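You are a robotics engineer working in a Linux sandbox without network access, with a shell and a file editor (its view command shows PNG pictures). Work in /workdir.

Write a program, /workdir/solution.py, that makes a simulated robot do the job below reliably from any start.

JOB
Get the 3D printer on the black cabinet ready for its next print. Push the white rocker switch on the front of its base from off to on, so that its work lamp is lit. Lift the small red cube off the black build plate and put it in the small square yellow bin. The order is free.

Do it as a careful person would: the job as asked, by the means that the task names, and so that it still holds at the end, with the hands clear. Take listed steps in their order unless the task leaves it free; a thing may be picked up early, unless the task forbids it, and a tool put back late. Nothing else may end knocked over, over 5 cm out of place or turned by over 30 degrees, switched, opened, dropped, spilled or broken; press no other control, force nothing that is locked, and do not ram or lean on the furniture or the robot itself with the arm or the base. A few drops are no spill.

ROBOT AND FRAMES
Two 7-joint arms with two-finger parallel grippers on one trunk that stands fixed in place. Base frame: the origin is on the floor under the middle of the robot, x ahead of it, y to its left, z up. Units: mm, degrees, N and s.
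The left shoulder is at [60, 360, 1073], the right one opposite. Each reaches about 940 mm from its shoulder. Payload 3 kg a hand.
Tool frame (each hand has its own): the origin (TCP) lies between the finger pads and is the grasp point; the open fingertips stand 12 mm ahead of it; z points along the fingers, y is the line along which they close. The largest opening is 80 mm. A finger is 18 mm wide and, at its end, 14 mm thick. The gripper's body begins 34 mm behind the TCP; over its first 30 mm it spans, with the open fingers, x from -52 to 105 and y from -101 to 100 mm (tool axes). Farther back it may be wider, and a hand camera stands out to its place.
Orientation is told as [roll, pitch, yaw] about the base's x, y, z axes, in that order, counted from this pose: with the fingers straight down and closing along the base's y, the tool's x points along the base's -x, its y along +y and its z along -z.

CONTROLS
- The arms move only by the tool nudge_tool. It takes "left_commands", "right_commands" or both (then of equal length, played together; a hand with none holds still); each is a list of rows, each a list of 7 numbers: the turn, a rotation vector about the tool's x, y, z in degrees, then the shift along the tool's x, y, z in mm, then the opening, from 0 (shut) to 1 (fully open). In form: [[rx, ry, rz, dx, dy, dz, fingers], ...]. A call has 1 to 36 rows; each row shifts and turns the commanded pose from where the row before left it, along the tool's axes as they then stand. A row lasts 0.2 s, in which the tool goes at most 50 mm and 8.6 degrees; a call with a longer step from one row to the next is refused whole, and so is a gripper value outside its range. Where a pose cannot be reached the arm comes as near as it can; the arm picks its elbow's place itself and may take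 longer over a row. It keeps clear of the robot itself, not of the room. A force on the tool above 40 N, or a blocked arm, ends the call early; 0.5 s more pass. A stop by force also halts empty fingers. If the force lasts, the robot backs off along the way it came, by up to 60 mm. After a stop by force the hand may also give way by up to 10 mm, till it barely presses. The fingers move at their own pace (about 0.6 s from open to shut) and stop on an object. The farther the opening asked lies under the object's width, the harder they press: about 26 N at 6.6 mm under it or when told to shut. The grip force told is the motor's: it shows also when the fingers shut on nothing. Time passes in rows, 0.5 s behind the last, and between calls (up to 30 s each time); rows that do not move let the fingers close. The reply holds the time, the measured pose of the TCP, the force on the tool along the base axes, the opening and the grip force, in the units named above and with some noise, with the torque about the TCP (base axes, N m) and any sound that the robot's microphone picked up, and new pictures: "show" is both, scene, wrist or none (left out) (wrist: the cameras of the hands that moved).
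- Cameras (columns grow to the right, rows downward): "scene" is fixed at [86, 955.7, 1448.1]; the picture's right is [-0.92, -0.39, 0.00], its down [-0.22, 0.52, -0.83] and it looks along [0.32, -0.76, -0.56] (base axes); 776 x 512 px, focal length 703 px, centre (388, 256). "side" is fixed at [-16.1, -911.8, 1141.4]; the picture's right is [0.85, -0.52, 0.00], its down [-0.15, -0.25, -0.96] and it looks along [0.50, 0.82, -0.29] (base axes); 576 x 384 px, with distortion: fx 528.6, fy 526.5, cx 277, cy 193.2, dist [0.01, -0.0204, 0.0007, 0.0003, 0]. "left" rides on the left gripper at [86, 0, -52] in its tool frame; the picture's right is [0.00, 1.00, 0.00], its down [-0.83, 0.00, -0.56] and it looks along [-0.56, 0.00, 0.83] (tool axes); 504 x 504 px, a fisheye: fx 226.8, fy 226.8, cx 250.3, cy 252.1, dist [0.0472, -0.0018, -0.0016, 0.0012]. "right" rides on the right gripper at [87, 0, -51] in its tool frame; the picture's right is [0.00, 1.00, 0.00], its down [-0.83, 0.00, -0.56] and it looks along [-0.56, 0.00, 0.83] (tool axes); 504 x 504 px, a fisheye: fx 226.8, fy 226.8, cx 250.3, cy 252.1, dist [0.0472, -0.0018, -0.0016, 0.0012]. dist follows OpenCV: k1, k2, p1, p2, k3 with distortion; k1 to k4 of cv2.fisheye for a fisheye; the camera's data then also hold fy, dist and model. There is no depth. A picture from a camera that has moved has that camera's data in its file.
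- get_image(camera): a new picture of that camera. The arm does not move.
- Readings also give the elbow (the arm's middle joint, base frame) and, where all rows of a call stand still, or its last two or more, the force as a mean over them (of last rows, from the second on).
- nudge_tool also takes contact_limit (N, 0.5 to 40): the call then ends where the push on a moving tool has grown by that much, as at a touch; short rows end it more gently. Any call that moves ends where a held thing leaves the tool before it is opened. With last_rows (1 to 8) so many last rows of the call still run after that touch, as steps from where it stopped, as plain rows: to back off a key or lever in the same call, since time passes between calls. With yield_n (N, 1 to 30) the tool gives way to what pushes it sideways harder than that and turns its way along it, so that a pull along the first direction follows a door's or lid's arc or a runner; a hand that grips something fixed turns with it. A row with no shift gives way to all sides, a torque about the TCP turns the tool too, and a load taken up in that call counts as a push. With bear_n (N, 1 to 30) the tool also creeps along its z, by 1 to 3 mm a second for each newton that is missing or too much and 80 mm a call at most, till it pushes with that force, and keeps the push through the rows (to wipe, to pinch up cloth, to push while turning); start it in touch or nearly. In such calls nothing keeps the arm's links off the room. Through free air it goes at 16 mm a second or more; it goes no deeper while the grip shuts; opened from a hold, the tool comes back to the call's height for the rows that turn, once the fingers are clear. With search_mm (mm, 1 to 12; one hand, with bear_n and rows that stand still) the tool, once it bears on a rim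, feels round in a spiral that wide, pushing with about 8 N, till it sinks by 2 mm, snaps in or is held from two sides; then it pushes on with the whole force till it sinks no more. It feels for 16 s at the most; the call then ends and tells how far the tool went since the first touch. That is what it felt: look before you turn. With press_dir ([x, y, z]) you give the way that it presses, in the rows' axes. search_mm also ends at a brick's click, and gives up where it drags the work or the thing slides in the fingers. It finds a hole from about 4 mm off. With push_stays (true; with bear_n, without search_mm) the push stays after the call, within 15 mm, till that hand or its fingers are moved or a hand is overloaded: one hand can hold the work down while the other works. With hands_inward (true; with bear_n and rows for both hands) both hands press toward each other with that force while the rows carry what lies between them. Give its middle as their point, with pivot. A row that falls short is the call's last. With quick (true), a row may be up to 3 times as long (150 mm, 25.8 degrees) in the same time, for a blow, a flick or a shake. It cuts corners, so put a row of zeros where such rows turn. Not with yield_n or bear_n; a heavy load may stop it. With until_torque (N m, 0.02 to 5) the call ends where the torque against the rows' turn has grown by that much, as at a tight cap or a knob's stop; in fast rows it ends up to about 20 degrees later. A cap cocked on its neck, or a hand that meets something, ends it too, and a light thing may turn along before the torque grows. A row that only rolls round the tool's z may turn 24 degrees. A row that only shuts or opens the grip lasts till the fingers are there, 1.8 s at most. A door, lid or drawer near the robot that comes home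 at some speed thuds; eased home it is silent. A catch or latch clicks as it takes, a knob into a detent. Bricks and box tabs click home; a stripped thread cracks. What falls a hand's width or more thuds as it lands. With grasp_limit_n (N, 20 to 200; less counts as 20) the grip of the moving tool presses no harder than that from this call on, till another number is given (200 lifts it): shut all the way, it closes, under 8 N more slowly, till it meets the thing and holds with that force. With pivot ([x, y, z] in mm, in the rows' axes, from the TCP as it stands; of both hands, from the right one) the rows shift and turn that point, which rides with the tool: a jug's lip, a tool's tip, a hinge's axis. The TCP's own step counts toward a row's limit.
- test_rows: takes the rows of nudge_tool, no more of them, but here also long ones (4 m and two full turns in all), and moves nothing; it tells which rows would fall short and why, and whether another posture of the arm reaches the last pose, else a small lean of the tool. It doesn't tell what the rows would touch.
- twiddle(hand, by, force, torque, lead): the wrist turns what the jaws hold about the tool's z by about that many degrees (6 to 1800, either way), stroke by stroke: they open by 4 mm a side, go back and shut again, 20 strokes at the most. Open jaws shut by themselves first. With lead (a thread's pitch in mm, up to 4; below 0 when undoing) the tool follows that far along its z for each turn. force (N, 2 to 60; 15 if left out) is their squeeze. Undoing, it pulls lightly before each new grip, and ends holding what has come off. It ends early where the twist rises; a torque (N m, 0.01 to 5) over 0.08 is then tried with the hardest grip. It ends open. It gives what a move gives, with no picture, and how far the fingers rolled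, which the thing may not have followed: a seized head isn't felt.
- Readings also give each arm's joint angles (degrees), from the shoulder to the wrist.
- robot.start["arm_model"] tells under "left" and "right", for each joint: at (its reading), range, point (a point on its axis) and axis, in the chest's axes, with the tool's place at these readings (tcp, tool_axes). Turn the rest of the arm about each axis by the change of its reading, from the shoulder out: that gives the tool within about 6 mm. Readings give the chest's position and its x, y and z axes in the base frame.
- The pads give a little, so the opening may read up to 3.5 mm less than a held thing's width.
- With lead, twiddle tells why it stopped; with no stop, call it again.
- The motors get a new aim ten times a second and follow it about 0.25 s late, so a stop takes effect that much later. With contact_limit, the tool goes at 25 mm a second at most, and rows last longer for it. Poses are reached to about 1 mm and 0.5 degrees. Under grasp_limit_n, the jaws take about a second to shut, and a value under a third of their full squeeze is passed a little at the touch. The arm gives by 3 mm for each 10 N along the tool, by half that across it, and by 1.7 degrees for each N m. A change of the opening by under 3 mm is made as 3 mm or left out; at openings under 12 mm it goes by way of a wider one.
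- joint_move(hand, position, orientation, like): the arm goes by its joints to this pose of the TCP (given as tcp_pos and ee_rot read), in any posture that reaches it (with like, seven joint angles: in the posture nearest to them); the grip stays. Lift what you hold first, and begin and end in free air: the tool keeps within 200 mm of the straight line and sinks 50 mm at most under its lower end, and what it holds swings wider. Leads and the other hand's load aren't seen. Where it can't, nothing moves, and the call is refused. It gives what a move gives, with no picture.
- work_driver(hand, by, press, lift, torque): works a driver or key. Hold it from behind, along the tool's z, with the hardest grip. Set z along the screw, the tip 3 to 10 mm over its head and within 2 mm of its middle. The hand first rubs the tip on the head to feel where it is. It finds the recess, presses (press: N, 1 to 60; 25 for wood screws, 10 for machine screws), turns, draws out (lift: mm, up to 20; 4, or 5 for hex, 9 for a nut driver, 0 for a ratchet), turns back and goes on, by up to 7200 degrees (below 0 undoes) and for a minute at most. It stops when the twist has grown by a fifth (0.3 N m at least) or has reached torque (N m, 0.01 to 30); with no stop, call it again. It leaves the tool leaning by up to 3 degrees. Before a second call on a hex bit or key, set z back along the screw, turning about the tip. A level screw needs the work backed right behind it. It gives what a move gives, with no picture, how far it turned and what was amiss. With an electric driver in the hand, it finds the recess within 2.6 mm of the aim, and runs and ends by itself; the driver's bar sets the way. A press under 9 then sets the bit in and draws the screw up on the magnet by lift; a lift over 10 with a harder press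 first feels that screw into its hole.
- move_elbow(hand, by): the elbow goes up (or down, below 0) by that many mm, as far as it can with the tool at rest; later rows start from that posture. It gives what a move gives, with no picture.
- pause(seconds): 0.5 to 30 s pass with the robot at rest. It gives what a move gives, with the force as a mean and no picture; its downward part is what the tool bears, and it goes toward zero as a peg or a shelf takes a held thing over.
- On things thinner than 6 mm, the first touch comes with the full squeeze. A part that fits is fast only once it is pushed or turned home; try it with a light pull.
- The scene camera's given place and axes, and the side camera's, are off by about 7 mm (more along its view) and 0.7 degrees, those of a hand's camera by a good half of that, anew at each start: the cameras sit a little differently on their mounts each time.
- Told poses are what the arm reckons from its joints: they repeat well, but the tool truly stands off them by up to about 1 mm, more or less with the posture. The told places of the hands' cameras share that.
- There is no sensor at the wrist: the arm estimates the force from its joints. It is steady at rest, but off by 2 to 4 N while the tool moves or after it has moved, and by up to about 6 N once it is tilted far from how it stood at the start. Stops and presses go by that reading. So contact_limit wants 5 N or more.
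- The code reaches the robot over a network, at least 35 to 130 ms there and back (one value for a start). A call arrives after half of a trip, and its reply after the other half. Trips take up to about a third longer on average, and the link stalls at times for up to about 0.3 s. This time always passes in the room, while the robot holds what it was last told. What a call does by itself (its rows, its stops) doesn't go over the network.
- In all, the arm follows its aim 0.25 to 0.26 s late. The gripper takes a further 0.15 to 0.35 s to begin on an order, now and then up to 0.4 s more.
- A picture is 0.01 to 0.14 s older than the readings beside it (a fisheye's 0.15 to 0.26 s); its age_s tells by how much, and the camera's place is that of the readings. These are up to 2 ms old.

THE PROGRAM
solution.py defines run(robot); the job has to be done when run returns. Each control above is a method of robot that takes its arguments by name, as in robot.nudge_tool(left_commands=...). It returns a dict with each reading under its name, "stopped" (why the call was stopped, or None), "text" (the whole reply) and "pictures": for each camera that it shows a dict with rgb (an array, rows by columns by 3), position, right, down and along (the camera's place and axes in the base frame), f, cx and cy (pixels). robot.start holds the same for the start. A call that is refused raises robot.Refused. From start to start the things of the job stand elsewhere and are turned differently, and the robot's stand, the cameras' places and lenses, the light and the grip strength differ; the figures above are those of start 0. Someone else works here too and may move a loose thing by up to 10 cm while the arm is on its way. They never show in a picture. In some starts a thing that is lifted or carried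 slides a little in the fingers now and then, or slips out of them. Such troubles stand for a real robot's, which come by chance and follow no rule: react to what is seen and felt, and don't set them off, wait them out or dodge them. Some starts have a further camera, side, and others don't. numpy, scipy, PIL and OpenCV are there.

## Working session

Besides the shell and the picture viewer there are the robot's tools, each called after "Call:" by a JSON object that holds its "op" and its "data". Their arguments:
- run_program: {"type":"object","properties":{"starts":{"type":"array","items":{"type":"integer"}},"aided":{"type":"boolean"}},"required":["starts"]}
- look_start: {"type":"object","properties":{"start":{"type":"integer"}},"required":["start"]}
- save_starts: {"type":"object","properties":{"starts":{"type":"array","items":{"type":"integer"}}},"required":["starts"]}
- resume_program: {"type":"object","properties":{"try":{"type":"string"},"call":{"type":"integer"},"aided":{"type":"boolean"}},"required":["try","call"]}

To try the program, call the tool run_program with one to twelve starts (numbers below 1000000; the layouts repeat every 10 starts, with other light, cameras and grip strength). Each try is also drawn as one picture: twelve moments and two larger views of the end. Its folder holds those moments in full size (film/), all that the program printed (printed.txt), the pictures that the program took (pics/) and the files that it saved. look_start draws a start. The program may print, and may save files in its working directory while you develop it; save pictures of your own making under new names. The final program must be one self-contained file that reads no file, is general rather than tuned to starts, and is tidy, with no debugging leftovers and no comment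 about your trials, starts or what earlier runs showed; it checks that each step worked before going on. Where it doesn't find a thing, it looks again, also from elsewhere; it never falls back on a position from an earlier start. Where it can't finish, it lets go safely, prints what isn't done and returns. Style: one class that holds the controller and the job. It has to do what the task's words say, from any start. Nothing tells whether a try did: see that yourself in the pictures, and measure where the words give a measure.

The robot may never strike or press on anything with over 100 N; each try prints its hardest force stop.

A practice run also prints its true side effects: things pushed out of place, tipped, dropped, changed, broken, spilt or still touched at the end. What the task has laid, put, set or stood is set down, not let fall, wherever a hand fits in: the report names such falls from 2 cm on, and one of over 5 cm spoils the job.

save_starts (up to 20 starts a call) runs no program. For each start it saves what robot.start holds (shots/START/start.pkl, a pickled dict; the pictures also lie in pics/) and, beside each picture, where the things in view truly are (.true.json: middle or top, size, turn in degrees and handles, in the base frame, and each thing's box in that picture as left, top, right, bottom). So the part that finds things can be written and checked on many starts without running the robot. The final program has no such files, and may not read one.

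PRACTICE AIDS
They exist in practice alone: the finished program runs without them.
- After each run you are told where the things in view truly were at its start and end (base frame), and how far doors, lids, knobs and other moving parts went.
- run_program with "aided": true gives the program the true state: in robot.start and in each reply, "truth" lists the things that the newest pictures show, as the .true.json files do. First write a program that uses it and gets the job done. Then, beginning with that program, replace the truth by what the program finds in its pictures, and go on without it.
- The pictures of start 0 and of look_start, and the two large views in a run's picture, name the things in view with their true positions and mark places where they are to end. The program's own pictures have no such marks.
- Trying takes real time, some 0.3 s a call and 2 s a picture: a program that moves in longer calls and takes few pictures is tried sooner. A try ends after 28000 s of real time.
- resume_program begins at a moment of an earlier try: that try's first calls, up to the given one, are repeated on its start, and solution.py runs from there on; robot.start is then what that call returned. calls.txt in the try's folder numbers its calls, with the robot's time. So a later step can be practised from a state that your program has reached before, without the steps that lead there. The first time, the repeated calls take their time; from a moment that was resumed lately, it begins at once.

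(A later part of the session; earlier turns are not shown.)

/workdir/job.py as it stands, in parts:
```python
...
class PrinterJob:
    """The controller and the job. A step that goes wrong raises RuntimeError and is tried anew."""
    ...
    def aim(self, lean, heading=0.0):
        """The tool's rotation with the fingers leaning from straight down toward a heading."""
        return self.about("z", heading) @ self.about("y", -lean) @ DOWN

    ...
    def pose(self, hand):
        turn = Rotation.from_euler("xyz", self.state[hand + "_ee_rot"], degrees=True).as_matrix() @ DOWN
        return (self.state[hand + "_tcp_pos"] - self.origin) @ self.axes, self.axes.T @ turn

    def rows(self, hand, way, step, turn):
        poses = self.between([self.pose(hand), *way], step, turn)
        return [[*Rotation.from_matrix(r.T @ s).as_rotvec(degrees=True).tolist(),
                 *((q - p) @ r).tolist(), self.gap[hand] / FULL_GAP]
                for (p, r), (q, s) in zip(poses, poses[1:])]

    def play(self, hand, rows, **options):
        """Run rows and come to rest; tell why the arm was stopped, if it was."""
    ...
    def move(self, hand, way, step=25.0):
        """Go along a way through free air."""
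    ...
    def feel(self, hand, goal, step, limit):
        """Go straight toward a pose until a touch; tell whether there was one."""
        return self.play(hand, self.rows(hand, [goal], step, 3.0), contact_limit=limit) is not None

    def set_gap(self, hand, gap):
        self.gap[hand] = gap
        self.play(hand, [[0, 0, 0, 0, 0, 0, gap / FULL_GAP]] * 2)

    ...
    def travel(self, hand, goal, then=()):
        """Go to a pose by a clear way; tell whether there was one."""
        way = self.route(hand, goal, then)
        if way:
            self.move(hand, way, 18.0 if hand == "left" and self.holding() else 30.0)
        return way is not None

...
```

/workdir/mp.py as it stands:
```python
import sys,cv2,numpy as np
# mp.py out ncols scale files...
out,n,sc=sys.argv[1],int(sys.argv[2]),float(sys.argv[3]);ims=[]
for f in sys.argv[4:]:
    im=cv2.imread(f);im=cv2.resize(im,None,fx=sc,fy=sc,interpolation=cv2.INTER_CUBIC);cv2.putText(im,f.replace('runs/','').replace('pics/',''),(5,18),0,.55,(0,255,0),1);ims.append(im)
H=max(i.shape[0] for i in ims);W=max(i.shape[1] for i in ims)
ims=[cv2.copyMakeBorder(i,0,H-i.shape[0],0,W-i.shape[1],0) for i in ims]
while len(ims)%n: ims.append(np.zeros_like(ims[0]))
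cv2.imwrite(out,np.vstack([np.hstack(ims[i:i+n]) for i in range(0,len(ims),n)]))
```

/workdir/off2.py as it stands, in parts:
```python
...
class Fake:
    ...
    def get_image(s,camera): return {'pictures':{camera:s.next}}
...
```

```bash
cd /workdir && grep -v "^\[[0-9]*\] \(candidates\|measure\[\)\|fit\['bin'\|find\['bin" runs/015_start3/log.txt | cut -c1-210 | sed -n 12,140p
```

```text
[28] fit_rocker[['view'], 3, 0.5] -> [12.0, [1.9, 0.4, -2.2]]
[28] switch_lamp_on[] -> True origin [577.7, -70.3, 600.0] yaw -0.38
[33] travel['right', [[-176.0, -260.9, 400.0], 'R0/0']] -> True
[33] withdraw['right'] -> True
[34] set_gap['left', 80.0] -> None at [[-89.7, 269.9, 379.9], 'R15/1'] gap 80.1 F [1.4, -1.0, -1.0]
[37] travel['left', [[-39.4, 413.6, 149.5], 'R2/0']] -> True
[38] travel['left', [[-39.4, 333.6, 149.5], 'R2/0']] -> True
      TRUTH print bed ([857.0, -69.0, 725.0], None, 0.0)
[42] travel['left', [[10.0, 40.0, 335.0], 'R25/0']] -> True
[42] fit['cube', [184.4, 1.1, 146.9, 0.0], [25, 15, 1, 50]] -> [[183.3, 1.6, 147.9, 2.8], 0.27]
[44] travel['left', [[107.8, 61.6, 255.6], 'R47/0']] -> True
[46] travel['left', [[107.8, 1.6, 255.6], 'R47/0']] -> True
[46] fit['cube', [183.3, 1.6, 147.9, 2.8], [35, 25, 15, 50]] -> [[187.5, 3.0, 145.9, 2.5], 0.51]
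[46] fit['cube', [187.5, 3.0, 146.9, 2.5], [8, 8, 0, 10]] -> [[185.5, 3.0, 146.9, 6.6], 0.54]
[46] find['cube'] -> [186.5, 3.0, 146.9, 4.5] base [764.3, -68.5, 746.9]
[47] set_gap['left', 48.0] -> None at [[107.9, 1.1, 255.6], 'R47/0'] gap 47.9 F [-0.3, -0.2, 0.4]
[50] travel['left', [[60.0, 20.0, 290.0], 'R15/0']] -> True
[50] measure_bed[] -> None bed 1.8
[51] set_gap['left', 0.0] -> None at [[60.0, 19.1, 290.4], 'R15/0'] gap 0.0 F [1.4, -0.4, -0.8]
[55] travel['left', [[132.4, 45.0, 162.0], 'R38/0'], [[[59.0, 45.0, 149.4], 'R38/0']]] -> True
      NUDGE stopped in row 12 (left hand): the force on the tool changed by as much as was asked; the commanded pose now l | 
      TRUTH test cube ([764.0, -70.0, 747.0], -90.0, None)
      TRUTH build plate ([843.0, -70.0, 733.0], -90.0, None)
      TRUTH print bed ([856.0, -69.0, 725.0], None, 0.1)
[58] feel['left', [[147.8, 45.0, 142.3], 'R38/0'], 2.0, 6] -> True at [[144.1, 45.0, 149.0], 'R38/0'] gap 0.0 F [1.2, 1.0, 3.9]
      TRUTH test cube ([682.0, -71.0, 747.0], -90.0, None)
      TRUTH build plate ([762.0, -70.0, 733.0], -90.0, None)
      TRUTH print bed ([776.0, -69.0, 725.0], None, 81.0)
      TRUTH test cube ([677.0, -70.0, 747.0], -90.0, None)
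      TRUTH build plate ([756.0, -70.0, 733.0], -90.0, None)
      TRUTH print bed ([771.0, -69.0, 725.0], None, 85.7)
[66] travel['left', [[-23.5, 20.0, 290.0], 'R15/0']] -> True
[66] measure_bed[] -> None bed 90.7
[68] set_gap['left', 0.0] -> None at [[-24.2, 19.8, 290.2], 'R15/0'] gap 0.0 F [1.1, 0.4, 0.2]
[70] travel['left', [[43.5, 45.0, 162.0], 'R38/0'], [[[59.0, 45.0, 149.4], 'R38/0']]] -> True
      NUDGE stopped in row 10 (left hand): the force on the tool changed by as much as was asked; the commanded pose now l | 
      TRUTH print bed ([771.0, -69.0, 725.0], None, 85.3)
[72] feel['left', [[58.8, 45.0, 142.3], 'R38/0'], 2.0, 6] -> True at [[54.1, 45.5, 149.2], 'R38/0'] gap 0.0 F [2.2, 1.5, 0.1]
      TRUTH test cube ([682.0, -71.0, 747.0], -90.0, None)
      TRUTH build plate ([762.0, -70.0, 733.0], -90.0, None)
      TRUTH print bed ([776.0, -69.0, 725.0], None, 80.2)
      TRUTH test cube ([679.0, -70.0, 747.0], -90.0, None)
      TRUTH build plate ([759.0, -70.0, 733.0], -90.0, None)
      TRUTH print bed ([774.0, -69.0, 725.0], None, 83.0)
[79] travel['left', [[-25.2, 20.0, 290.0], 'R15/0']] -> True
[79] measure_bed[] -> None bed 87.8
[79] slide_bed[85.0] -> None bed 87.8
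[79] bring_out[[186.5, 3.0, 146.9, 4.5]] -> None
[79] pick[[186.5, 3.0, 146.9, 4.5]] -> None
[79] move_cube[] -> False
[81] set_gap['left', 80.0] -> None at [[-24.8, 21.2, 290.6], 'R15/0'] gap 80.1 F [0.8, 1.1, 0.8]
[81] fit['cube', [101.8, 0.4, 146.9, 0.0], [25, 15, 1, 50]] -> [[101.4, 0.7, 147.9, 2.5], 0.31]
[82] travel['left', [[78.5, 60.7, 277.5], 'R22/0']] -> True
[84] travel['left', [[78.5, -19.3, 277.5], 'R22/0']] -> True
[84] fit['cube', [101.4, 0.7, 147.9, 2.5], [35, 25, 15, 50]] -> [[103.1, 1.0, 145.8, -1.1], 0.34]
[84] fit['cube', [103.1, 1.0, 146.9, -1.1], [8, 8, 0, 10]] -> [[101.9, 1.3, 146.9, -1.2], 0.38]
[84] find['cube'] -> [102.5, 1.1, 146.9, -1.1] base [680.3, -69.8, 746.9]
[86] set_gap['left', 48.0] -> None at [[77.6, -19.3, 277.6], 'R22/0'] gap 47.9 F [1.6, 0.3, -0.5]
[87] travel['left', [[87.1, 1.4, 196.2], 'R20/-1'], [[[102.5, 1.1, 153.9], 'R20/-1']]] -> True
[87] fit['cube', [102.5, 1.1, 146.9, -1.1], [40, 40, 3, 20]] -> [[100.4, 1.5, 147.2, 0.8], 0.19]
[87] still_there['cube', [102.5, 1.1, 146.9, -1.1], 9] -> True
[90] feel['left', [[102.5, 1.1, 153.9], 'R20/-1'], 4.0, 8] -> False at [[102.8, 0.8, 153.5], 'R20/-1'] gap 47.9 F [0.8, -0.8, -0.1]
      TRUTH test cube ([679.0, -71.0, 747.0], -93.0, None)
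[92] set_gap['left', 0.0] -> None at [[102.8, 0.9, 153.4], 'R20/-1'] gap 25.2 F [0.9, -0.8, -0.2]
      NUDGE stopped in row 7 (left hand): the held thing left the tool; the commanded pose is now the measured one | 
      TRUTH test cube ([674.0, -74.0, 747.0], -70.0, None)
[94] pick[[102.5, 1.1, 146.9, -1.1]] RAISED the left hand was stopped in row 7 (left hand): the held thing left the tool; the commanded pose is now the measured one
[94] move_cube[] RAISED the left hand was stopped in row 7 (left hand): the held thing left the tool; the commanded pose is now the measured one
[96] set_gap['left', 80.0] -> None at [[89.8, 1.5, 188.4], 'R20/-1'] gap 79.4 F [2.0, 0.4, 0.2]
[96] fit['cube', [95.3, -3.2, 146.9, 0.0], [25, 15, 1, 50]] -> [[97.2, -3.0, 146.4, 19.6], 0.28]
[98] travel['left', [[74.3, 57.0, 275.9], 'R22/0']] -> True
[99] travel['left', [[74.3, -23.0, 275.9], 'R22/0']] -> True
[99] fit['cube', [97.2, -3.0, 146.4, 19.6], [35, 25, 15, 50]] -> [[97.5, -3.6, 145.9, 20.8], 0.3]
[99] fit['cube', [97.5, -3.6, 146.9, 20.8], [8, 8, 0, 10]] -> [[96.6, -3.6, 146.9, 20.7], 0.34]
[99] find['cube'] -> [97.1, -3.6, 146.9, 20.7] base [674.8, -74.5, 746.9]
[101] set_gap['left', 48.0] -> None at [[74.6, -23.5, 276.3], 'R22/0'] gap 47.6 F [1.0, 0.8, -0.6]
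[104] travel['left', [[82.7, -9.1, 196.2], 'R20/21'], [[[97.1, -3.6, 153.9], 'R20/21']]] -> True
[104] fit['cube', [97.1, -3.6, 146.9, 20.7], [40, 40, 3, 20]] -> [[94.1, -3.4, 147.8, 21.2], 0.26]
[104] still_there['cube', [97.1, -3.6, 146.9, 20.7], 9] -> True
[107] feel['left', [[97.1, -3.6, 153.9], 'R20/21'], 4.0, 8] -> False at [[97.8, -3.8, 154.9], 'R20/21'] gap 47.6 F [2.8, 1.8, 0.1]
      TRUTH test cube ([675.0, -76.0, 747.0], -70.0, None)
[108] set_gap['left', 0.0] -> None at [[97.8, -3.9, 154.9], 'R20/21'] gap 24.8 F [2.8, 1.8, 0.1]
      NUDGE stopped in row 6 (left hand): the held thing left the tool; the commanded pose is now the measured one | 
      TRUTH test cube ([668.0, -77.0, 747.0], -70.0, None)
[110] pick[[97.1, -3.6, 146.9, 20.7]] RAISED the left hand was stopped in row 6 (left hand): the held thing left the tool; the commanded pose is now the measured one
[110] move_cube[] RAISED the left hand was stopped in row 6 (left hand): the held thing left the tool; the commanded pose is now the measured one
[112] set_gap['left', 80.0] -> None at [[85.4, -8.1, 185.4], 'R20/21'] gap 80.1 F [2.1, -0.5, -1.1]
[112] fit['cube', [88.3, -6.8, 146.9, 0.0], [25, 15, 1, 50]] -> [[88.3, -6.9, 147.9, 19.8], 0.29]
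[113] travel['left', [[65.4, 53.1, 277.4], 'R22/0']] -> True
[115] travel['left', [[65.4, -26.9, 277.4], 'R22/0']] -> True
[115] fit['cube', [88.3, -6.9, 147.9, 19.8], [35, 25, 15, 50]] -> [[90.7, -6.5, 147.1, 21.7], 0.25]
[115] fit['cube', [90.7, -6.5, 146.9, 21.7], [8, 8, 0, 10]] -> [[90.9, -6.5, 146.9, 21.8], 0.25]
[115] find['cube'] -> [90.8, -6.5, 146.9, 21.7] base [668.5, -77.4, 746.9]
[116] set_gap['left', 48.0] -> None at [[65.3, -27.2, 277.3], 'R22/0'] gap 47.9 F [1.1, 0.5, 1.1]
[119] travel['left', [[76.5, -12.2, 196.2], 'R20/22'], [[[90.8, -6.5, 153.9], 'R20/22']]] -> True
[119] fit['cube', [90.8, -6.5, 146.9, 21.7], [40, 40, 3, 20]] -> [[88.3, -6.6, 147.0, 18.4], 0.36]
[119] still_there['cube', [90.8, -6.5, 146.9, 21.7], 9] -> True
[123] feel['left', [[90.8, -6.5, 153.9], 'R20/22'], 4.0, 8] -> False at [[90.7, -6.1, 154.4], 'R20/22'] gap 47.9 F [1.2, 1.4, 3.0]
      TRUTH test cube ([668.0, -78.0, 747.0], -69.0, None)
[124] set_gap['left', 0.0] -> None at [[90.7, -6.3, 154.5], 'R20/22'] gap 24.8 F [0.6, 1.6, 3.0]
      TRUTH test cube ([649.0, -86.0, 784.0], -69.0, None)
[127] pick[[90.8, -6.5, 146.9, 21.7]] -> None
      TRUTH test cube ([514.0, 291.0, 659.0], -140.0, None)
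[135] travel['left', [[-59.1, 353.1, 81.2], 'R0/-50'], [[[-59.1, 353.1, 26.2], 'R0/-50']]] -> True
      TRUTH test cube ([513.0, 291.0, 659.0], -140.0, None)
[135] still_there['bin', [-60.9, 354.9, 20.0, -5.9], 9] -> True
      NUDGE stopped in row 15 (left hand): the held thing left the tool; the commanded pose is now the measured one | 
      TRUTH test cube ([512.0, 293.0, 616.0], -141.0, None)
[139] feel['left', [[-59.1, 353.1, 14.2], 'R0/-50'], 3.0, 6] -> True at [[-59.9, 352.3, 41.0], 'R0/-50'] gap 0.0 F [-0.3, 1.2, -0.4]
      NUDGE stopped in row 3 (left hand): the force on the tool changed by as much as was asked; the commanded pose now li | 
      TRUTH test cube ([513.0, 293.0, 616.0], -141.0, None)
[140] feel['left', [[-59.1, 353.1, 14.2], 'R0/-50'], 3.0, 9] -> True at [[-59.7, 352.2, 41.0], 'R0/-50'] gap 0.0 F [-0.2, 1.4, -0.9]
[140] lower[[-59.1, 353.1, 26.2], 'R0/-50'] -> False at [[-59.7, 352.2, 41.0], 'R0/-50'] gap 0.0 F [-0.2, 1.4, -0.9]
[145] travel['left', [[-37.6, 414.6, 148.6], 'R2/0']] -> True
[146] travel['left', [[-37.6, 334.6, 148.6], 'R2/0']] -> True
[146] place[] -> None
[146] move_cube[] -> False
[148] set_gap['left', 80.0] -> None at [[-37.5, 335.0, 148.7], 'R2/0'] gap 79.4 F [0.5, 1.0, 0.3]
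[148] fit['cube', [-63.9, 365.4, 12.5, 0.0], [25, 15, 1, 50]] -> [[-66.9, 363.4, 11.7, 35.2], 1.01]
[150] travel['left', [[-44.1, 423.4, 141.3], 'R2/0']] -> True
[151] travel['left', [[-44.1, 343.4, 141.3], 'R2/0']] -> True
[151] fit['cube', [-66.9, 363.4, 11.7, 35.2], [35, 25, 15, 50]] -> [[-65.1, 362.3, 10.6, 37.6], 1.14]
[151] fit['cube', [-65.1, 362.3, 12.5, 37.6], [8, 8, 0, 10]] -> [[-66.0, 362.2, 12.5, 38.5], 1.27]
[151] find['cube'] -> [-65.5, 362.3, 12.5, 38.1] base [514.6, 292.4, 612.5]
[153] travel['left', [[-38.2, 414.9, 148.6], 'R2/0']] -> True
[154] travel['left', [[-38.2, 334.9, 148.6], 'R2/0']] -> True
[154] move_cube[] -> True
[154] put_down[] -> True
[158] travel['left', [[-27.8, 20.0, 290.0], 'R15/0']] -> True
```

View /workdir/runs/015_start3/film.png

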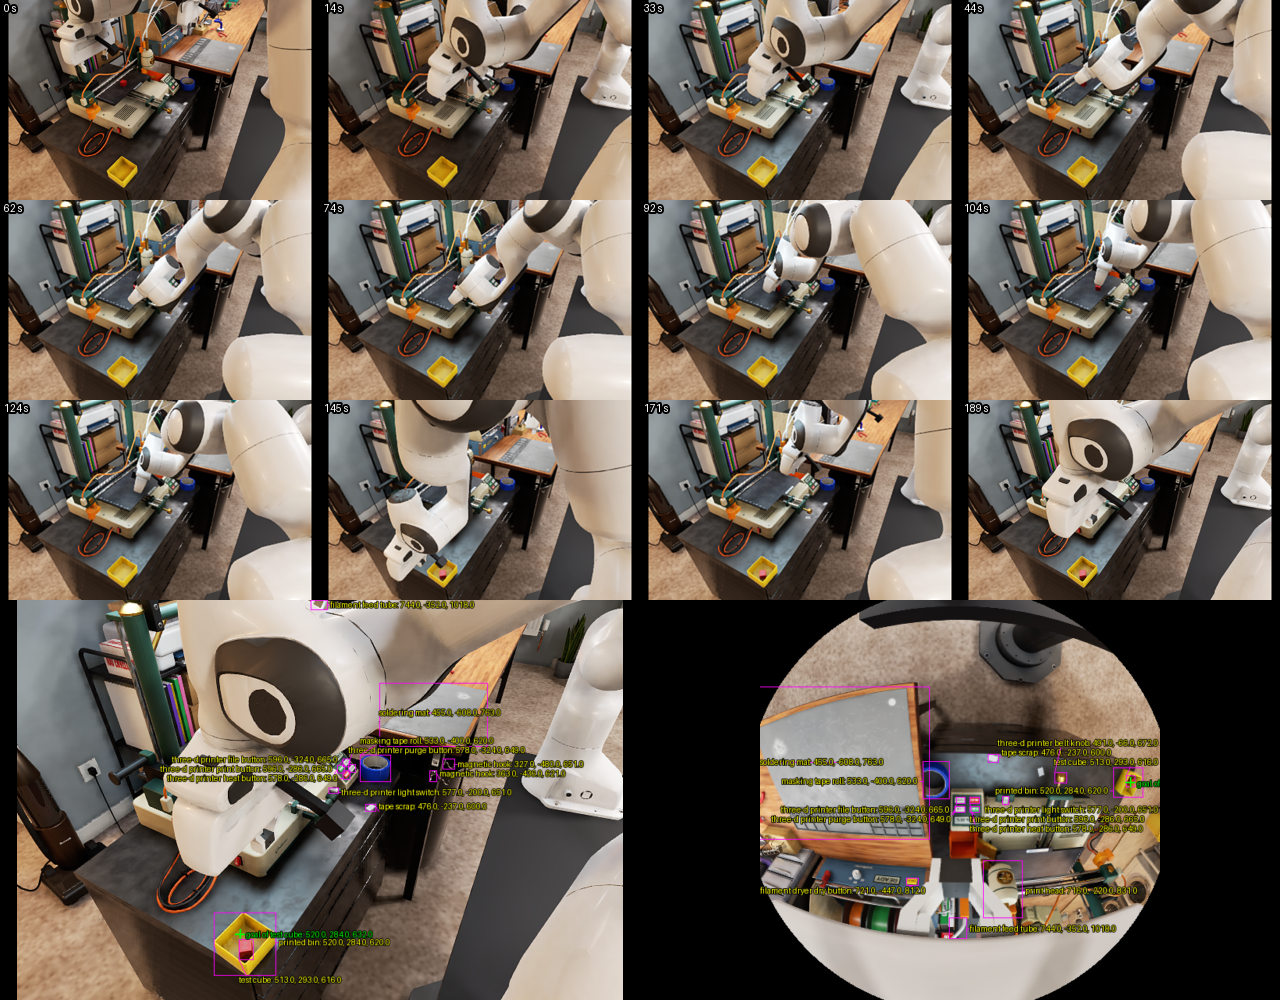

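```bash
cd /workdir && grep -v "^\[[0-9]*\] \(candidates\|measure\[\)\|fit\['bin'\|find\['bin" runs/015_start3/log.txt | cut -c1-210 | sed -n 140,175p; sed -n 78,92p runs/015_start3/calls.txt; ls runs/015_start3/pics/*left.png | sed -n 10,24p | tr '\n' ' '
```

```text
[158] travel['left', [[-27.8, 20.0, 290.0], 'R15/0']] -> True
[158] measure_bed[] -> None bed 88.4
[160] set_gap['left', 0.0] -> None at [[-27.9, 21.3, 289.9], 'R15/0'] gap 0.0 F [-1.1, -0.9, -0.3]
[162] travel['left', [[45.7, 0.0, 162.0], 'R38/0'], [[[142.0, 0.0, 149.4], 'R38/0']]] -> True
      NUDGE stopped in row 11 (left hand): the force on the tool changed by as much as was asked; the commanded pose now l | 
      TRUTH print bed ([774.0, -69.0, 725.0], None, 82.5)
[165] feel['left', [[61.1, 0.0, 142.3], 'R38/0'], 2.0, 6] -> True at [[55.4, -0.2, 149.3], 'R38/0'] gap 0.0 F [0.1, 0.8, 0.9]
      NUDGE stopped in row 8 (left hand): the force on the tool passed its limit at 40 N (the readings are from after the  | stops so far: 1, the hardest at 40 N
      TRUTH build plate ([773.0, -68.0, 733.0], -90.0, None)
      TRUTH print bed ([787.0, -69.0, 725.0], None, 69.1)
      NUDGE  | stops so far: 1, the hardest at 40 N
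      NUDGE  | stops so far: 1, the hardest at 40 N
[170] travel['left', [[-15.4, 20.0, 290.0], 'R15/0']] -> True
[170] measure_bed[] -> None bed 73.4
      NUDGE  | stops so far: 1, the hardest at 40 N
[171] set_gap['left', 0.0] -> None at [[-15.2, 19.8, 289.9], 'R15/0'] gap 0.0 F [0.0, 1.2, 0.7]
      NUDGE  | stops so far: 1, the hardest at 40 N
[174] travel['left', [[60.7, 0.0, 162.0], 'R38/0'], [[[142.0, 0.0, 149.4], 'R38/0']]] -> True
      NUDGE stopped in row 11 (left hand): the force on the tool changed by as much as was asked; the commanded pose now l | stops so far: 1, the hardest at 40 N
      TRUTH build plate ([774.0, -68.0, 733.0], -90.0, None)
      TRUTH print bed ([788.0, -69.0, 725.0], None, 68.4)
[176] feel['left', [[76.1, 0.0, 142.3], 'R38/0'], 2.0, 6] -> True at [[71.6, 0.5, 149.2], 'R38/0'] gap 0.0 F [0.2, -1.2, 0.3]
      NUDGE stopped in row 14 (left hand): the force on the tool passed its limit at 40 N (the readings are from after the | stops so far: 2, the hardest at 40 N
      TRUTH build plate ([844.0, -70.0, 733.0], -90.0, None)
      TRUTH print bed ([856.0, -69.0, 725.0], None, 0.1)
      NUDGE  | stops so far: 2, the hardest at 40 N
      NUDGE  | stops so far: 2, the hardest at 40 N
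[183] travel['left', [[56.4, 20.0, 290.0], 'R15/0']] -> True
[183] measure_bed[] -> None bed 2.6
[183] slide_bed[2.0] -> None bed 2.6
[183] restore_bed[] -> True
      NUDGE  | stops so far: 2, the hardest at 40 N
[188] travel['left', [[-180.4, 399.1, 400.0], 'R0/0']] -> True
[188] withdraw['left'] -> True
      NUDGE  | stops so far: 2, the hardest at 40 N
[189] travel['right', [[-176.0, -260.9, 400.0], 'R0/0']] -> True
78 90.5 s nudge_tool
79 92.3 s nudge_tool
80 94.1 s nudge_tool
81 95.8 s nudge_tool
82 95.9 s get_image
83 96.0 s test_rows
84 97.6 s nudge_tool
85 97.6 s get_image
86 97.7 s test_rows
87 99.1 s nudge_tool
88 99.1 s get_image
89 100.8 s nudge_tool
90 101.0 s test_rows
91 103.5 s nudge_tool
92 103.6 s get_image
runs/015_start3/pics/048_left.png runs/015_start3/pics/053_left.png runs/015_start3/pics/065_left.png runs/015_start3/pics/077_left.png runs/015_start3/pics/080_left.png runs/015_start3/pics/083_left.png runs/015_start3/pics/086_left.png runs/015_start3/pics/091_left.png runs/015_start3/pics/097_left.png runs/015_start3/pics/101_left.png runs/015_start3/pics/104_left.png runs/015_start3/pics/109_left.png runs/015_start3/pics/115_left.png runs/015_start3/pics/118_left.png runs/015_start3/pics/121_left.png 
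```

```bash
cd /workdir && cat > exp1.py <<'E'

def run(robot):
    J=PrinterJob(robot); J.origin=np.array([576,-70,600.]); J.gap={'left':0.,'right':0.}
    def T(tag):
        t=J.state.get('truth'); t=t['things'] if isinstance(t,dict) else t
        c=[x for x in t if x['name']=='test cube']
        p=J.pose('left')[0]
        print(tag,p.round(1),'gap',J.state['left_finger_gap'],'grip',J.state['left_grasp_force'],'F',J.state['left_contact_force'],c and (np.array(c[0]['centre'])-J.origin-p).round(0),c and (c[0].get('yaw'),c[0].get('tilt')))
    T('start')
    p,R=J.pose('left')
    for k in range(1,9):
        s=J.play('left',J.rows('left',[(p+(0,0,6*k),R)],6,3));T(f'{k} {s}')
    for k in range(4):
        J.state.update(robot.pause(seconds=2));T('pause')
E
cat job.py exp1.py > solution.py
```

```text
(no output)
```

Call:
{"op": "resume_program", "data": {"try": "015_start3", "call": 79, "aided": true}}

```text
start 3: the program ran to its end; ended at 111 s after 12 calls; force stops 0; side effects: none; picture: runs/016_start3/film.png
truly, at the start (base frame, mm): three-d printer light switch middle [575.0, -200.0, 651.0], turned to -12.0 degrees (shut -12.0, open 12.0); test cube middle [763.0, -70.0, 747.0], turned -90.0 degrees; printed bin middle [520.0, 284.0, 620.0], turned -6.0 degrees; print head cable middle [727.0, -25.0, 905.0]; printer gantry middle [787.0, 8.0, 814.0], slid to -0.0 (shut -16.0, open 240.0); filament feed tube middle [744.0, -352.0, 1018.0]; print head middle [716.0, -220.0, 831.0], slid to -0.0 (shut -14.0, open 280.0); three-d printer power switch middle [650.0, 136.0, 646.0], turned to 12.0 degrees (shut -12.0, open 12.0); black camera lead middle [734.0, 219.0, 642.0]; orange camera lead middle [733.0, 217.0, 634.0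]; build plate middle [844.0, -70.0, 733.0], turned -90.0 degrees; three-d printer belt knob middle [491.0, -66.0, 672.0], turned to 135.0 degrees (shut 0.0, open 270.0); three-d printer print button middle [596.0, -286.0, 665.0], slid to -0.0 (shut 0.0, open 3.0); tied coil of cable middle [729.0, 222.0, 607.0], turned -86.0 degrees; print bed middle [857.0, -69.0, 725.0], slid to 0.0 (shut 0.0, open 270.0); filament dryer dry button middle [721.0, -447.0, 812.0], slid to -0.0 (shut 0.0, open 3.0)
truly, at the end (base frame, mm): three-d printer light switch middle [577.0, -200.0, 651.0], turned to 12.0 degrees (shut -12.0, open 12.0); test cube middle [686.0, -61.0, 747.0], turned -111.0 degrees; printed bin middle [520.0, 284.0, 620.0], turned -6.0 degrees; build plate middle [759.0, -70.0, 733.0], turned -90.0 degrees; print bed middle [774.0, -69.0, 725.0], slid to 83.0 (shut 0.0, open 270.0); print head cable middle [727.0, -25.0, 905.0]; printer gantry middle [787.0, 8.0, 814.0], slid to -0.0 (shut -16.0, open 240.0); print head middle [716.0, -220.0, 831.0], slid to -0.0 (shut -14.0, open 280.0); three-d printer belt knob middle [491.0, -66.0, 672.0], turned to 135.0 degrees (shut 0.0, open 270.0); three-d printer power switch middle [650.0, 136.0, 646.0], turned to 12.0 degrees (shut -12.0, open 12.0); tape scrap middle [511.0, -89.0, 600.0], turned -65.0 degrees; three-d printer print button middle [596.0, -286.0, 665.0], slid to -0.0 (shut 0.0, open 3.0); black cabinet top drawer middle [664.0, -63.0, 520.0], slid to 0.0 (shut 0.0, open 360.0); three-d printer heat button middle [578.0, -286.0, 649.0], slid to -0.0 (shut 0.0, open 3.0); purge bin middle [725.0, -312.0, 660.0], turned -90.0 degrees; three-d printer file button middle [596.0, -324.0, 665.0],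 slid to -0.0 (shut 0.0, open 3.0)
truly, parts that move: three-d printer light switch turns from -12 (shut) to 12 (open) degrees: -12 at the start, -12 to 12 on the way, 12 at the end; printer gantry slides from -16 (shut) to 240 (open) mm: -0 at the start, -0 to -0 on the way, -0 at the end; print head slides from -14 (shut) to 280 (open) mm: -0 at the start, -0 to -0 on the way, -0 at the end; three-d printer power switch turns from -12 (shut) to 12 (open) degrees: 12 at the start, 12 to 12 on the way, 12 at the end; three-d printer belt knob turns from 0 (shut) to 270 (open) degrees: 135 at the start, 135 to 135 on the way, 135 at the end; three-d printer print button slides from 0 (shut) to 3 (open) mm: -0 at the start, -0 to -0 on the way, -0 at the end; print bed slides from 0 (shut) to 270 (open) mm: 0 at the start, 0 to 85.7 on the way, 83 at the end; filament dryer dry button slides from 0 (shut) to 3 (open) mm: -0 at the start, -0 to -0 on the way, -0 at the end
start [1.047e+02 1.000e-01 1.535e+02] gap 25.2 grip 31.6 F [0.9, -0.8, -0.2] [-2. -1. -6.] (-93.0, 0)
1 None [104.6  -0.2 159.6] gap 25.2 grip 32.2 F [-0.5, 1.0, -1.9] [-2. -1. -7.] (-93.0, 0)
2 None [1.048e+02 1.000e-01 1.647e+02] gap 25.2 grip 31.6 F [2.4, 0.7, -1.1] [-2. -1. -7.] (-93.0, 0)
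3 None [104.5   0.2 171.7] gap 25.2 grip 32.0 F [2.4, 1.5, 0.7] [-2. -0. -7.] (-93.0, 0)
4 stopped in row 2 (left hand): the held thing left the tool; the commanded pose is now the measured one [106.5  -0.6 181.2] gap 0.0 grip 25.4 F [1.3, 0.3, -0.1] [  4.  10. -34.] (-111.0, 0)
5 None [104.8  -0.3 183.8] gap 0.0 grip 25.1 F [1.0, 0.5, 0.6] [  5.   9. -37.] (-111.0, 0)
6 None [1.040e+02 1.000e-01 1.892e+02] gap 0.0 grip 25.0 F [1.9, 1.1, -0.1] [  6.   9. -42.] (-111.0, 0)
7 None [105.1   0.3 195.8] gap 0.0 grip 25.2 F [0.9, 0.8, 1.4] [  5.   9. -49.] (-111.0, 0)
8 None [ 1.040e+02 -1.000e-01  2.017e+02] gap 0.0 grip 24.8 F [1.6, -0.8, -1.4] [  6.   9. -55.] (-111.0, 0)
pause [ 1.041e+02 -1.000e-01  2.018e+02] gap 0.0 grip 24.9 F [1.7, -0.7, -1.2] [  6.   9. -55.] (-111.0, 0)
pause [ 1.041e+02 -1.000e-01  2.018e+02] gap 0.0 grip 25.2 F [1.4, -0.6, -1.3] [  6.   9. -55.] (-111.0, 0)
pause [ 1.041e+02 -1.000e-01  2.018e+02] gap 0.0 grip 25.7 F [1.7, -0.7, -1.5] [  6.   9. -55.] (-111.0, 0)
pause [ 1.041e+02 -1.000e-01  2.018e+02] gap 0.0 grip 25.4 F [1.6, -0.7, -1.4] [  6.   9. -55.] (-111.0, 0)
```

```bash
cd /workdir && sed -n 66,76p runs/015_start3/calls.txt; cat > exp2.py <<'E'

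def run(robot):
    np.set_printoptions(precision=1,suppress=True)
    J=PrinterJob(robot); J.origin=np.array([576,-70,600.]); J.gap={'left':80.,'right':0.}; J.bed=83
    def T(tag):
        t=J.state.get('truth'); t=t['things'] if isinstance(t,dict) else t
        print(tag,J.pose('left')[0],'F',J.state['left_contact_force'],[(x['name'][:7],x['centre'],x.get('now')) for x in t if x['name'] in('test cube','build plate','print bed')])
    J.set_gap('left',0.)
    R=J.aim(20); p=np.array([128-83-12.6,45,135.2])
    print(J.travel('left',(p-(14,0,0),R)));T('at')
    for k in range(3):
        s=J.feel('left',(p+(20*k+10,0,0),R),5,16);T(f'{k} {s}')
    s=J.feel('left',(p+(95,0,0),R),5,16);T(f'end {s}')
    J.move('left',[(J.pose('left')[0]-(15,0,0),R)],8);T('off')
    robot.get_image(camera='left')
E
cat job.py exp2.py > solution.py
```

```text
66 80.8 s nudge_tool
67 80.8 s get_image
68 81.0 s test_rows
69 82.5 s nudge_tool
70 82.6 s get_image
71 82.7 s test_rows
72 84.0 s nudge_tool
73 84.1 s get_image
74 85.8 s nudge_tool
75 85.9 s test_rows
76 87.2 s nudge_tool
```

Call:
{"op": "resume_program", "data": {"try": "015_start3", "call": 66, "aided": true}}

```text
start 3: the program crashed; ended at 93 s after 8 calls; force stops 2, the hardest at 66 N; side effects: cube was dragged, not carried; picture: runs/017_start3/film.png
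truly, at the start (base frame, mm): three-d printer light switch middle [575.0, -200.0, 651.0], turned to -12.0 degrees (shut -12.0, open 12.0); test cube middle [763.0, -70.0, 747.0], turned -90.0 degrees; printed bin middle [520.0, 284.0, 620.0], turned -6.0 degrees; print head cable middle [727.0, -25.0, 905.0]; printer gantry middle [787.0, 8.0, 814.0], slid to -0.0 (shut -16.0, open 240.0); filament feed tube middle [744.0, -352.0, 1018.0]; print head middle [716.0, -220.0, 831.0], slid to -0.0 (shut -14.0, open 280.0); three-d printer power switch middle [650.0, 136.0, 646.0], turned to 12.0 degrees (shut -12.0, open 12.0); black camera lead middle [734.0, 219.0, 642.0]; orange camera lead middle [733.0, 217.0, 634.0]; build plate middle [844.0, -70.0, 733.0], turned -90.0 degrees; three-d printer belt knob middle [491.0, -66.0, 672.0], turned to 135.0 degrees (shut 0.0, open 270.0); three-d printer print button middle [596.0, -286.0, 665.0], slid to -0.0 (shut 0.0, open 3.0); tied coil of cable middle [729.0, 222.0, 607.0], turned -86.0 degrees; print bed middle [857.0, -69.0, 725.0], slid to 0.0 (shut 0.0, open 270.0); filament dryer dry button middle [721.0, -447.0, 812.0], slid to -0.0 (shut 0.0, open 3.0)
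truly, at the end (base frame, mm): three-d printer light switch middle [577.0, -200.0, 651.0], turned to 12.0 degrees (shut -12.0, open 12.0); test cube middle [777.0, -74.0, 747.0], turned -88.0 degrees; printed bin middle [520.0, 284.0, 620.0], turned -6.0 degrees; printer gantry middle [787.0, 8.0, 814.0], slid to -0.0 (shut -16.0, open 240.0); build plate middle [844.0, -69.0, 733.0], turned -90.0 degrees; print bed middle [857.0, -69.0, 725.0], slid to -0.0 (shut 0.0, open 270.0); print head cable middle [727.0, -25.0, 905.0]; three-d printer power switch middle [650.0, 136.0, 646.0], turned to 12.0 degrees (shut -12.0, open 12.0); print head middle [716.0, -220.0, 831.0], slid to -0.0 (shut -14.0, open 280.0); three-d printer belt knob middle [491.0, -66.0, 672.0], turned to 135.0 degrees (shut 0.0, open 270.0); black cabinet top drawer middle [664.0, -63.0, 520.0], slid to 0.0 (shut 0.0, open 360.0); tape scrap middle [511.0, -89.0, 600.0], turned -65.0 degrees; black camera lead middle [734.0, 219.0, 642.0]; orange camera lead middle [733.0, 217.0, 634.0]; three-d printer print button middle [596.0, -286.0, 665.0], slid to -0.0 (shut 0.0, open 3.0); tied coil of cable middle [729.0, 222.0, 607.0], turned -86.0 degrees
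truly, parts that move: three-d printer light switch turns from -12 (shut) to 12 (open) degrees: -12 at the start, -12 to 12 on the way, 12 at the end; printer gantry slides from -16 (shut) to 240 (open) mm: -0 at the start, -0 to -0 on the way, -0 at the end; print head slides from -14 (shut) to 280 (open) mm: -0 at the start, -0 to -0 on the way, -0 at the end; three-d printer power switch turns from -12 (shut) to 12 (open) degrees: 12 at the start, 12 to 12 on the way, 12 at the end; three-d printer belt knob turns from 0 (shut) to 270 (open) degrees: 135 at the start, 135 to 135 on the way, 135 at the end; three-d printer print button slides from 0 (shut) to 3 (open) mm: -0 at the start, -0 to -0 on the way, -0 at the end; print bed slides from 0 (shut) to 270 (open) mm: 0 at the start, 0 to 85.7 on the way, -0 at the end; filament dryer dry button slides from 0 (shut) to 3 (open) mm: -0 at the start, -0 to -0 on the way, -0 at the end
True
at [ 18.2  44.6 134.8] F [2.2, 1.1, 1.8] [('test cu', [679.0, -70.0, 747.0], None), ('build p', [759.0, -70.0, 733.0], None), ('print b', [774.0, -69.0, 725.0], 83.0)]
0 False [ 40.9  44.7 134.5] F [-2.6, 0.8, -1.6] [('test cu', [688.0, -70.0, 747.0], None), ('build p', [767.0, -68.0, 733.0], None), ('print b', [779.0, -69.0, 725.0], 77.6)]
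1 False [ 61.9  44.8 134.7] F [-5.0, -1.7, -2.5] [('test cu', [709.0, -70.0, 747.0], None), ('build p', [788.0, -68.0, 733.0], None), ('print b', [800.0, -69.0, 725.0], 56.4)]
2 False [ 82.4  45.1 135.2] F [-3.5, -2.5, -2.6] [('test cu', [730.0, -70.0, 747.0], None), ('build p', [809.0, -69.0, 733.0], None), ('print b', [823.0, -69.0, 725.0], 33.6)]
end True [115.1  39.3 140.3] F [-4.9, -5.3, -0.9] [('test cu', [772.0, -73.0, 747.0], None), ('build p', [844.0, -69.0, 733.0], None), ('print b', [856.0, -69.0, 725.0], 0.6)]
Traceback (most recent call last):
  File "solution.py", line 768, in run
    J.move('left',[(J.pose('left')[0]-(15,0,0),R)],8);T('off')
    ~~~~~~^^^^^^^^^^^^^^^^^^^^^^^^^^^^^^^^^^^^^^^^^^^
  File "solution.py", line 232, in move
    raise RuntimeError(f"the {hand} hand was {stopped}")
RuntimeError: the left hand was stopped in row 1 (left hand): the force on the tool passed its limit at 46 N (the readings are from after the stop); the commanded pose is now the measured one
```

```bash
cd /workdir && ls runs/017_start3/film runs/017_start3/pics; cat runs/017_start3/calls.txt | tail -9
```

```text
runs/017_start3/film:
00_0s.png
01_8s.png
02_22s.png
03_27s.png
04_38s.png
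05_44s.png
06_55s.png
07_62s.png
08_74s.png
09_81s.png
10_93s.png
11_93s.png
66 80.8 s nudge_tool
67 82.7 s nudge_tool
68 82.8 s test_rows
69 84.8 s nudge_tool
70 86.5 s nudge_tool
71 88.3 s nudge_tool
72 90.0 s nudge_tool
73 92.7 s nudge_tool
74 93.3 s nudge_toolls: cannot access 'runs/017_start3/pics': No such file or directory
```

View /workdir/runs/017_start3/film.png

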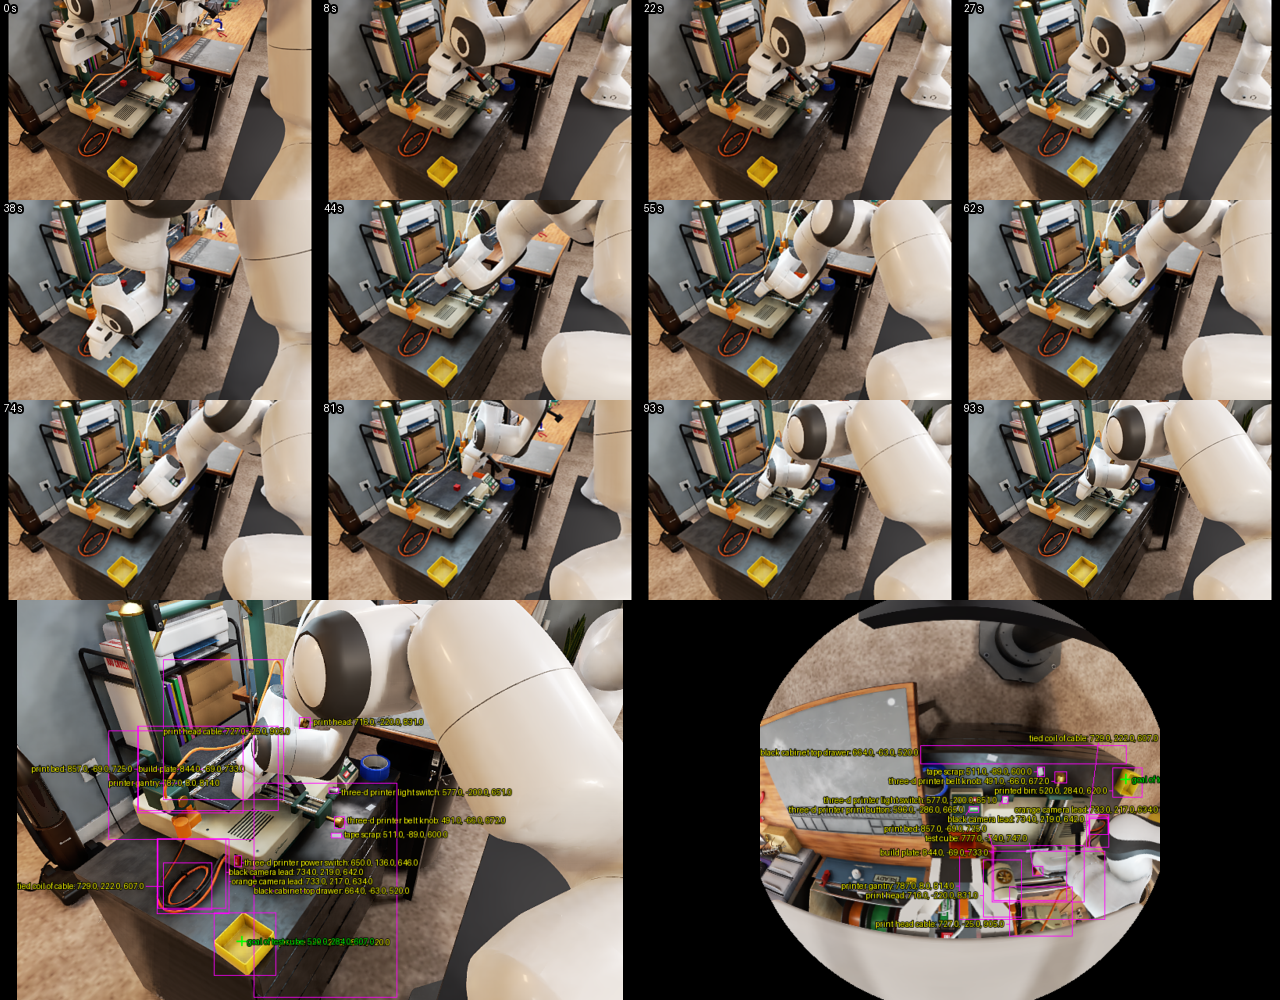

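```bash
cd /workdir && cat > exp2.py <<'E'

def run(robot):
    np.set_printoptions(precision=1,suppress=True)
    J=PrinterJob(robot); J.origin=np.array([576,-70,600.]); J.gap={'left':80.,'right':0.}; J.bed=83
    def T(tag):
        t=J.state.get('truth'); t=t['things'] if isinstance(t,dict) else t
        print(str(tag)[:60],J.pose('left')[0],'F',J.state['left_contact_force'],[x.get('now',x['centre'][:2]) for x in t if x['name'] in('test cube','build plate','print bed')])
    J.set_gap('left',0.)
    R=J.aim(38); p=np.array([144-83,45,149.4])
    J.travel('left',(p-16*R[:,2],R))
    J.feel('left',(p+9*R[:,2],R),2,6);T('touch')
    inv=R.T
    def rel(d,n,**k):
        rows=[[0,0,0,*(np.array(d,float)@R/n).tolist(),0]]*n
        return J.play('left',rows+[[0]*7],**k)
    T(rel((0,0,-2),2));T(rel((0,0,-2),2));T(rel((0,0,-1),1))
    for k in range(5): T(rel((15,0,0),3))
    for k in range(2): T(rel((-40,0,0),8))
    T(rel((75,0,0),15,contact_limit=15))
    T(rel((0,0,15),5))
E
cat job.py exp2.py > solution.py
```

```text
(no output)
```

Call:
{"op": "resume_program", "data": {"try": "015_start3", "call": 66, "aided": true}}

```text
start 3: the program ran to its end; ended at 110 s after 16 calls; force stops 0; side effects: cube was dragged, not carried; picture: runs/018_start3/film.png
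truly, at the start (base frame, mm): three-d printer light switch middle [575.0, -200.0, 651.0], turned to -12.0 degrees (shut -12.0, open 12.0); test cube middle [763.0, -70.0, 747.0], turned -90.0 degrees; printed bin middle [520.0, 284.0, 620.0], turned -6.0 degrees; print head cable middle [727.0, -25.0, 905.0]; printer gantry middle [787.0, 8.0, 814.0], slid to -0.0 (shut -16.0, open 240.0); filament feed tube middle [744.0, -352.0, 1018.0]; print head middle [716.0, -220.0, 831.0], slid to -0.0 (shut -14.0, open 280.0); three-d printer power switch middle [650.0, 136.0, 646.0], turned to 12.0 degrees (shut -12.0, open 12.0); black camera lead middle [734.0, 219.0, 642.0]; orange camera lead middle [733.0, 217.0, 634.0]; build plate middle [844.0, -70.0, 733.0], turned -90.0 degrees; three-d printer belt knob middle [491.0, -66.0, 672.0], turned to 135.0 degrees (shut 0.0, open 270.0); three-d printer print button middle [596.0, -286.0, 665.0], slid to -0.0 (shut 0.0, open 3.0); tied coil of cable middle [729.0, 222.0, 607.0], turned -86.0 degrees; print bed middle [857.0, -69.0, 725.0], slid to 0.0 (shut 0.0, open 270.0); filament dryer dry button middle [721.0, -447.0, 812.0], slid to -0.0 (shut 0.0, open 3.0)
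truly, at the end (base frame, mm): three-d printer light switch middle [577.0, -200.0, 651.0], turned to 12.0 degrees (shut -12.0, open 12.0); test cube middle [753.0, -71.0, 747.0], turned -90.0 degrees; printed bin middle [520.0, 284.0, 620.0], turned -6.0 degrees; printer gantry middle [787.0, 8.0, 814.0], slid to -0.0 (shut -16.0, open 240.0); build plate middle [834.0, -70.0, 733.0], turned -90.0 degrees; print head cable middle [727.0, -25.0, 905.0]; print bed middle [847.0, -69.0, 725.0], slid to 9.7 (shut 0.0, open 270.0); three-d printer power switch middle [650.0, 136.0, 646.0], turned to 12.0 degrees (shut -12.0, open 12.0); print head middle [716.0, -220.0, 831.0], slid to -0.0 (shut -14.0, open 280.0); three-d printer belt knob middle [491.0, -66.0, 672.0], turned to 135.0 degrees (shut 0.0, open 270.0); black cabinet top drawer middle [664.0, -63.0, 520.0], slid to 0.0 (shut 0.0, open 360.0); tape scrap middle [511.0, -89.0, 600.0], turned -65.0 degrees; black camera lead middle [734.0, 219.0, 642.0]; orange camera lead middle [733.0, 217.0, 634.0]; tied coil of cable middle [729.0, 222.0, 607.0], turned -86.0 degrees; three-d printer print button middle [596.0, -286.0, 665.0], slid to -0.0 (shut 0.0, open 3.0)
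truly, parts that move: three-d printer light switch turns from -12 (shut) to 12 (open) degrees: -12 at the start, -12 to 12 on the way, 12 at the end; printer gantry slides from -16 (shut) to 240 (open) mm: -0 at the start, -0 to -0 on the way, -0 at the end; print head slides from -14 (shut) to 280 (open) mm: -0 at the start, -0 to -0 on the way, -0 at the end; three-d printer power switch turns from -12 (shut) to 12 (open) degrees: 12 at the start, 12 to 12 on the way, 12 at the end; three-d printer belt knob turns from 0 (shut) to 270 (open) degrees: 135 at the start, 135 to 135 on the way, 135 at the end; three-d printer print button slides from 0 (shut) to 3 (open) mm: -0 at the start, -0 to -0 on the way, -0 at the end; print bed slides from 0 (shut) to 270 (open) mm: 0 at the start, 0 to 83 on the way, 9.7 at the end; filament dryer dry button slides from 0 (shut) to 3 (open) mm: -0 at the start, -0 to -0 on the way, -0 at the end
touch [ 61.1  44.9 149.3] F [1.1, 0.7, 0.2] [[680.0, -71.0], [759.0, -70.0], 82.7]
None [ 61.3  44.9 149.3] F [1.5, 1.0, 4.2] [[680.0, -71.0], [759.0, -70.0], 82.6]
None [ 61.3  44.9 149.2] F [-0.7, 1.9, 8.4] [[680.0, -71.0], [759.0, -70.0], 82.6]
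None [ 61.3  44.9 149.2] F [-1.3, 2.4, 10.7] [[680.0, -71.0], [759.0, -70.0], 82.6]
None [ 75.2  45.2 149.3] F [-3.9, 2.3, 14.0] [[690.0, -70.0], [770.0, -69.0], 72.8]
None [ 89.7  43.8 149.3] F [-0.5, 1.1, 10.4] [[703.0, -71.0], [784.0, -69.0], 60.6]
None [104.5  43.6 149.3] F [-2.6, 1.8, 12.7] [[718.0, -71.0], [798.0, -69.0], 46.1]
None [119.6  43.2 149.1] F [-3.1, 1.0, 13.0] [[733.0, -71.0], [813.0, -69.0], 31.7]
None [134.9  43.3 149. ] F [-3.2, 1.6, 10.7] [[747.0, -71.0], [828.0, -69.0], 16.6]
None [ 98.7  44.4 149.2] F [6.6, 1.5, 10.7] [[719.0, -71.0], [800.0, -69.0], 43.1]
None [ 59.   44.6 149.3] F [5.4, 0.6, 11.6] [[683.0, -71.0], [765.0, -69.0], 78.3]
None [129.6  43.6 149.2] F [-4.2, 2.5, 8.7] [[753.0, -71.0], [834.0, -70.0], 9.7]
None [130.6  44.8 157.7] F [2.4, -0.5, -0.7] [[753.0, -71.0], [834.0, -70.0], 9.7]
```

```bash
cd /workdir && ls runs/014_start2/pics/*left.png | tail -9 | tr '\n' ' '; ls runs/015_start3/pics/*left.png | tail -13 | tr '\n' ' '; ls runs/013_start3/pics/*left.png | tail -11 | tr '\n' ' '; grep -n "12[3-8]\.[0-9] s" runs/014_start2/calls.txt runs/013_start3/calls.txt | grep image;  grep -n "13[3-8]\.[0-9] s" runs/015_start3/calls.txt | grep image
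```

```text
runs/014_start2/pics/132_left.png runs/014_start2/pics/140_left.png runs/014_start2/pics/142_left.png runs/014_start2/pics/147_left.png runs/014_start2/pics/150_left.png runs/014_start2/pics/153_left.png runs/014_start2/pics/154_left.png runs/014_start2/pics/158_left.png runs/014_start2/pics/161_left.png runs/015_start3/pics/134_left.png runs/015_start3/pics/138_left.png runs/015_start3/pics/142_left.png runs/015_start3/pics/145_left.png runs/015_start3/pics/147_left.png runs/015_start3/pics/150_left.png runs/015_start3/pics/153_left.png runs/015_start3/pics/154_left.png runs/015_start3/pics/158_left.png runs/015_start3/pics/161_left.png runs/015_start3/pics/164_left.png runs/015_start3/pics/174_left.png runs/015_start3/pics/185_left.png runs/013_start3/pics/117_left.png runs/013_start3/pics/125_left.png runs/013_start3/pics/127_left.png runs/013_start3/pics/132_left.png runs/013_start3/pics/136_left.png runs/013_start3/pics/139_left.png runs/013_start3/pics/140_left.png runs/013_start3/pics/143_left.png runs/013_start3/pics/146_left.png runs/013_start3/pics/150_left.png runs/013_start3/pics/160_left.png runs/014_start2/calls.txt:121:121 123.5 s get_image
runs/014_start2/calls.txt:123:123 128.4 s get_image
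runs/013_start3/calls.txt:109:109 127.8 s get_image
113:113 135.2 s get_image
```

```bash
cd /workdir && python mp.py v/a.png 3 1.0 runs/014_start2/pics/14{0,2}_left.png runs/015_start3/pics/134_left.png runs/013_start3/pics/12{5,7}_left.png runs/015_start3/pics/150_left.png
```

```text
(no output)
```

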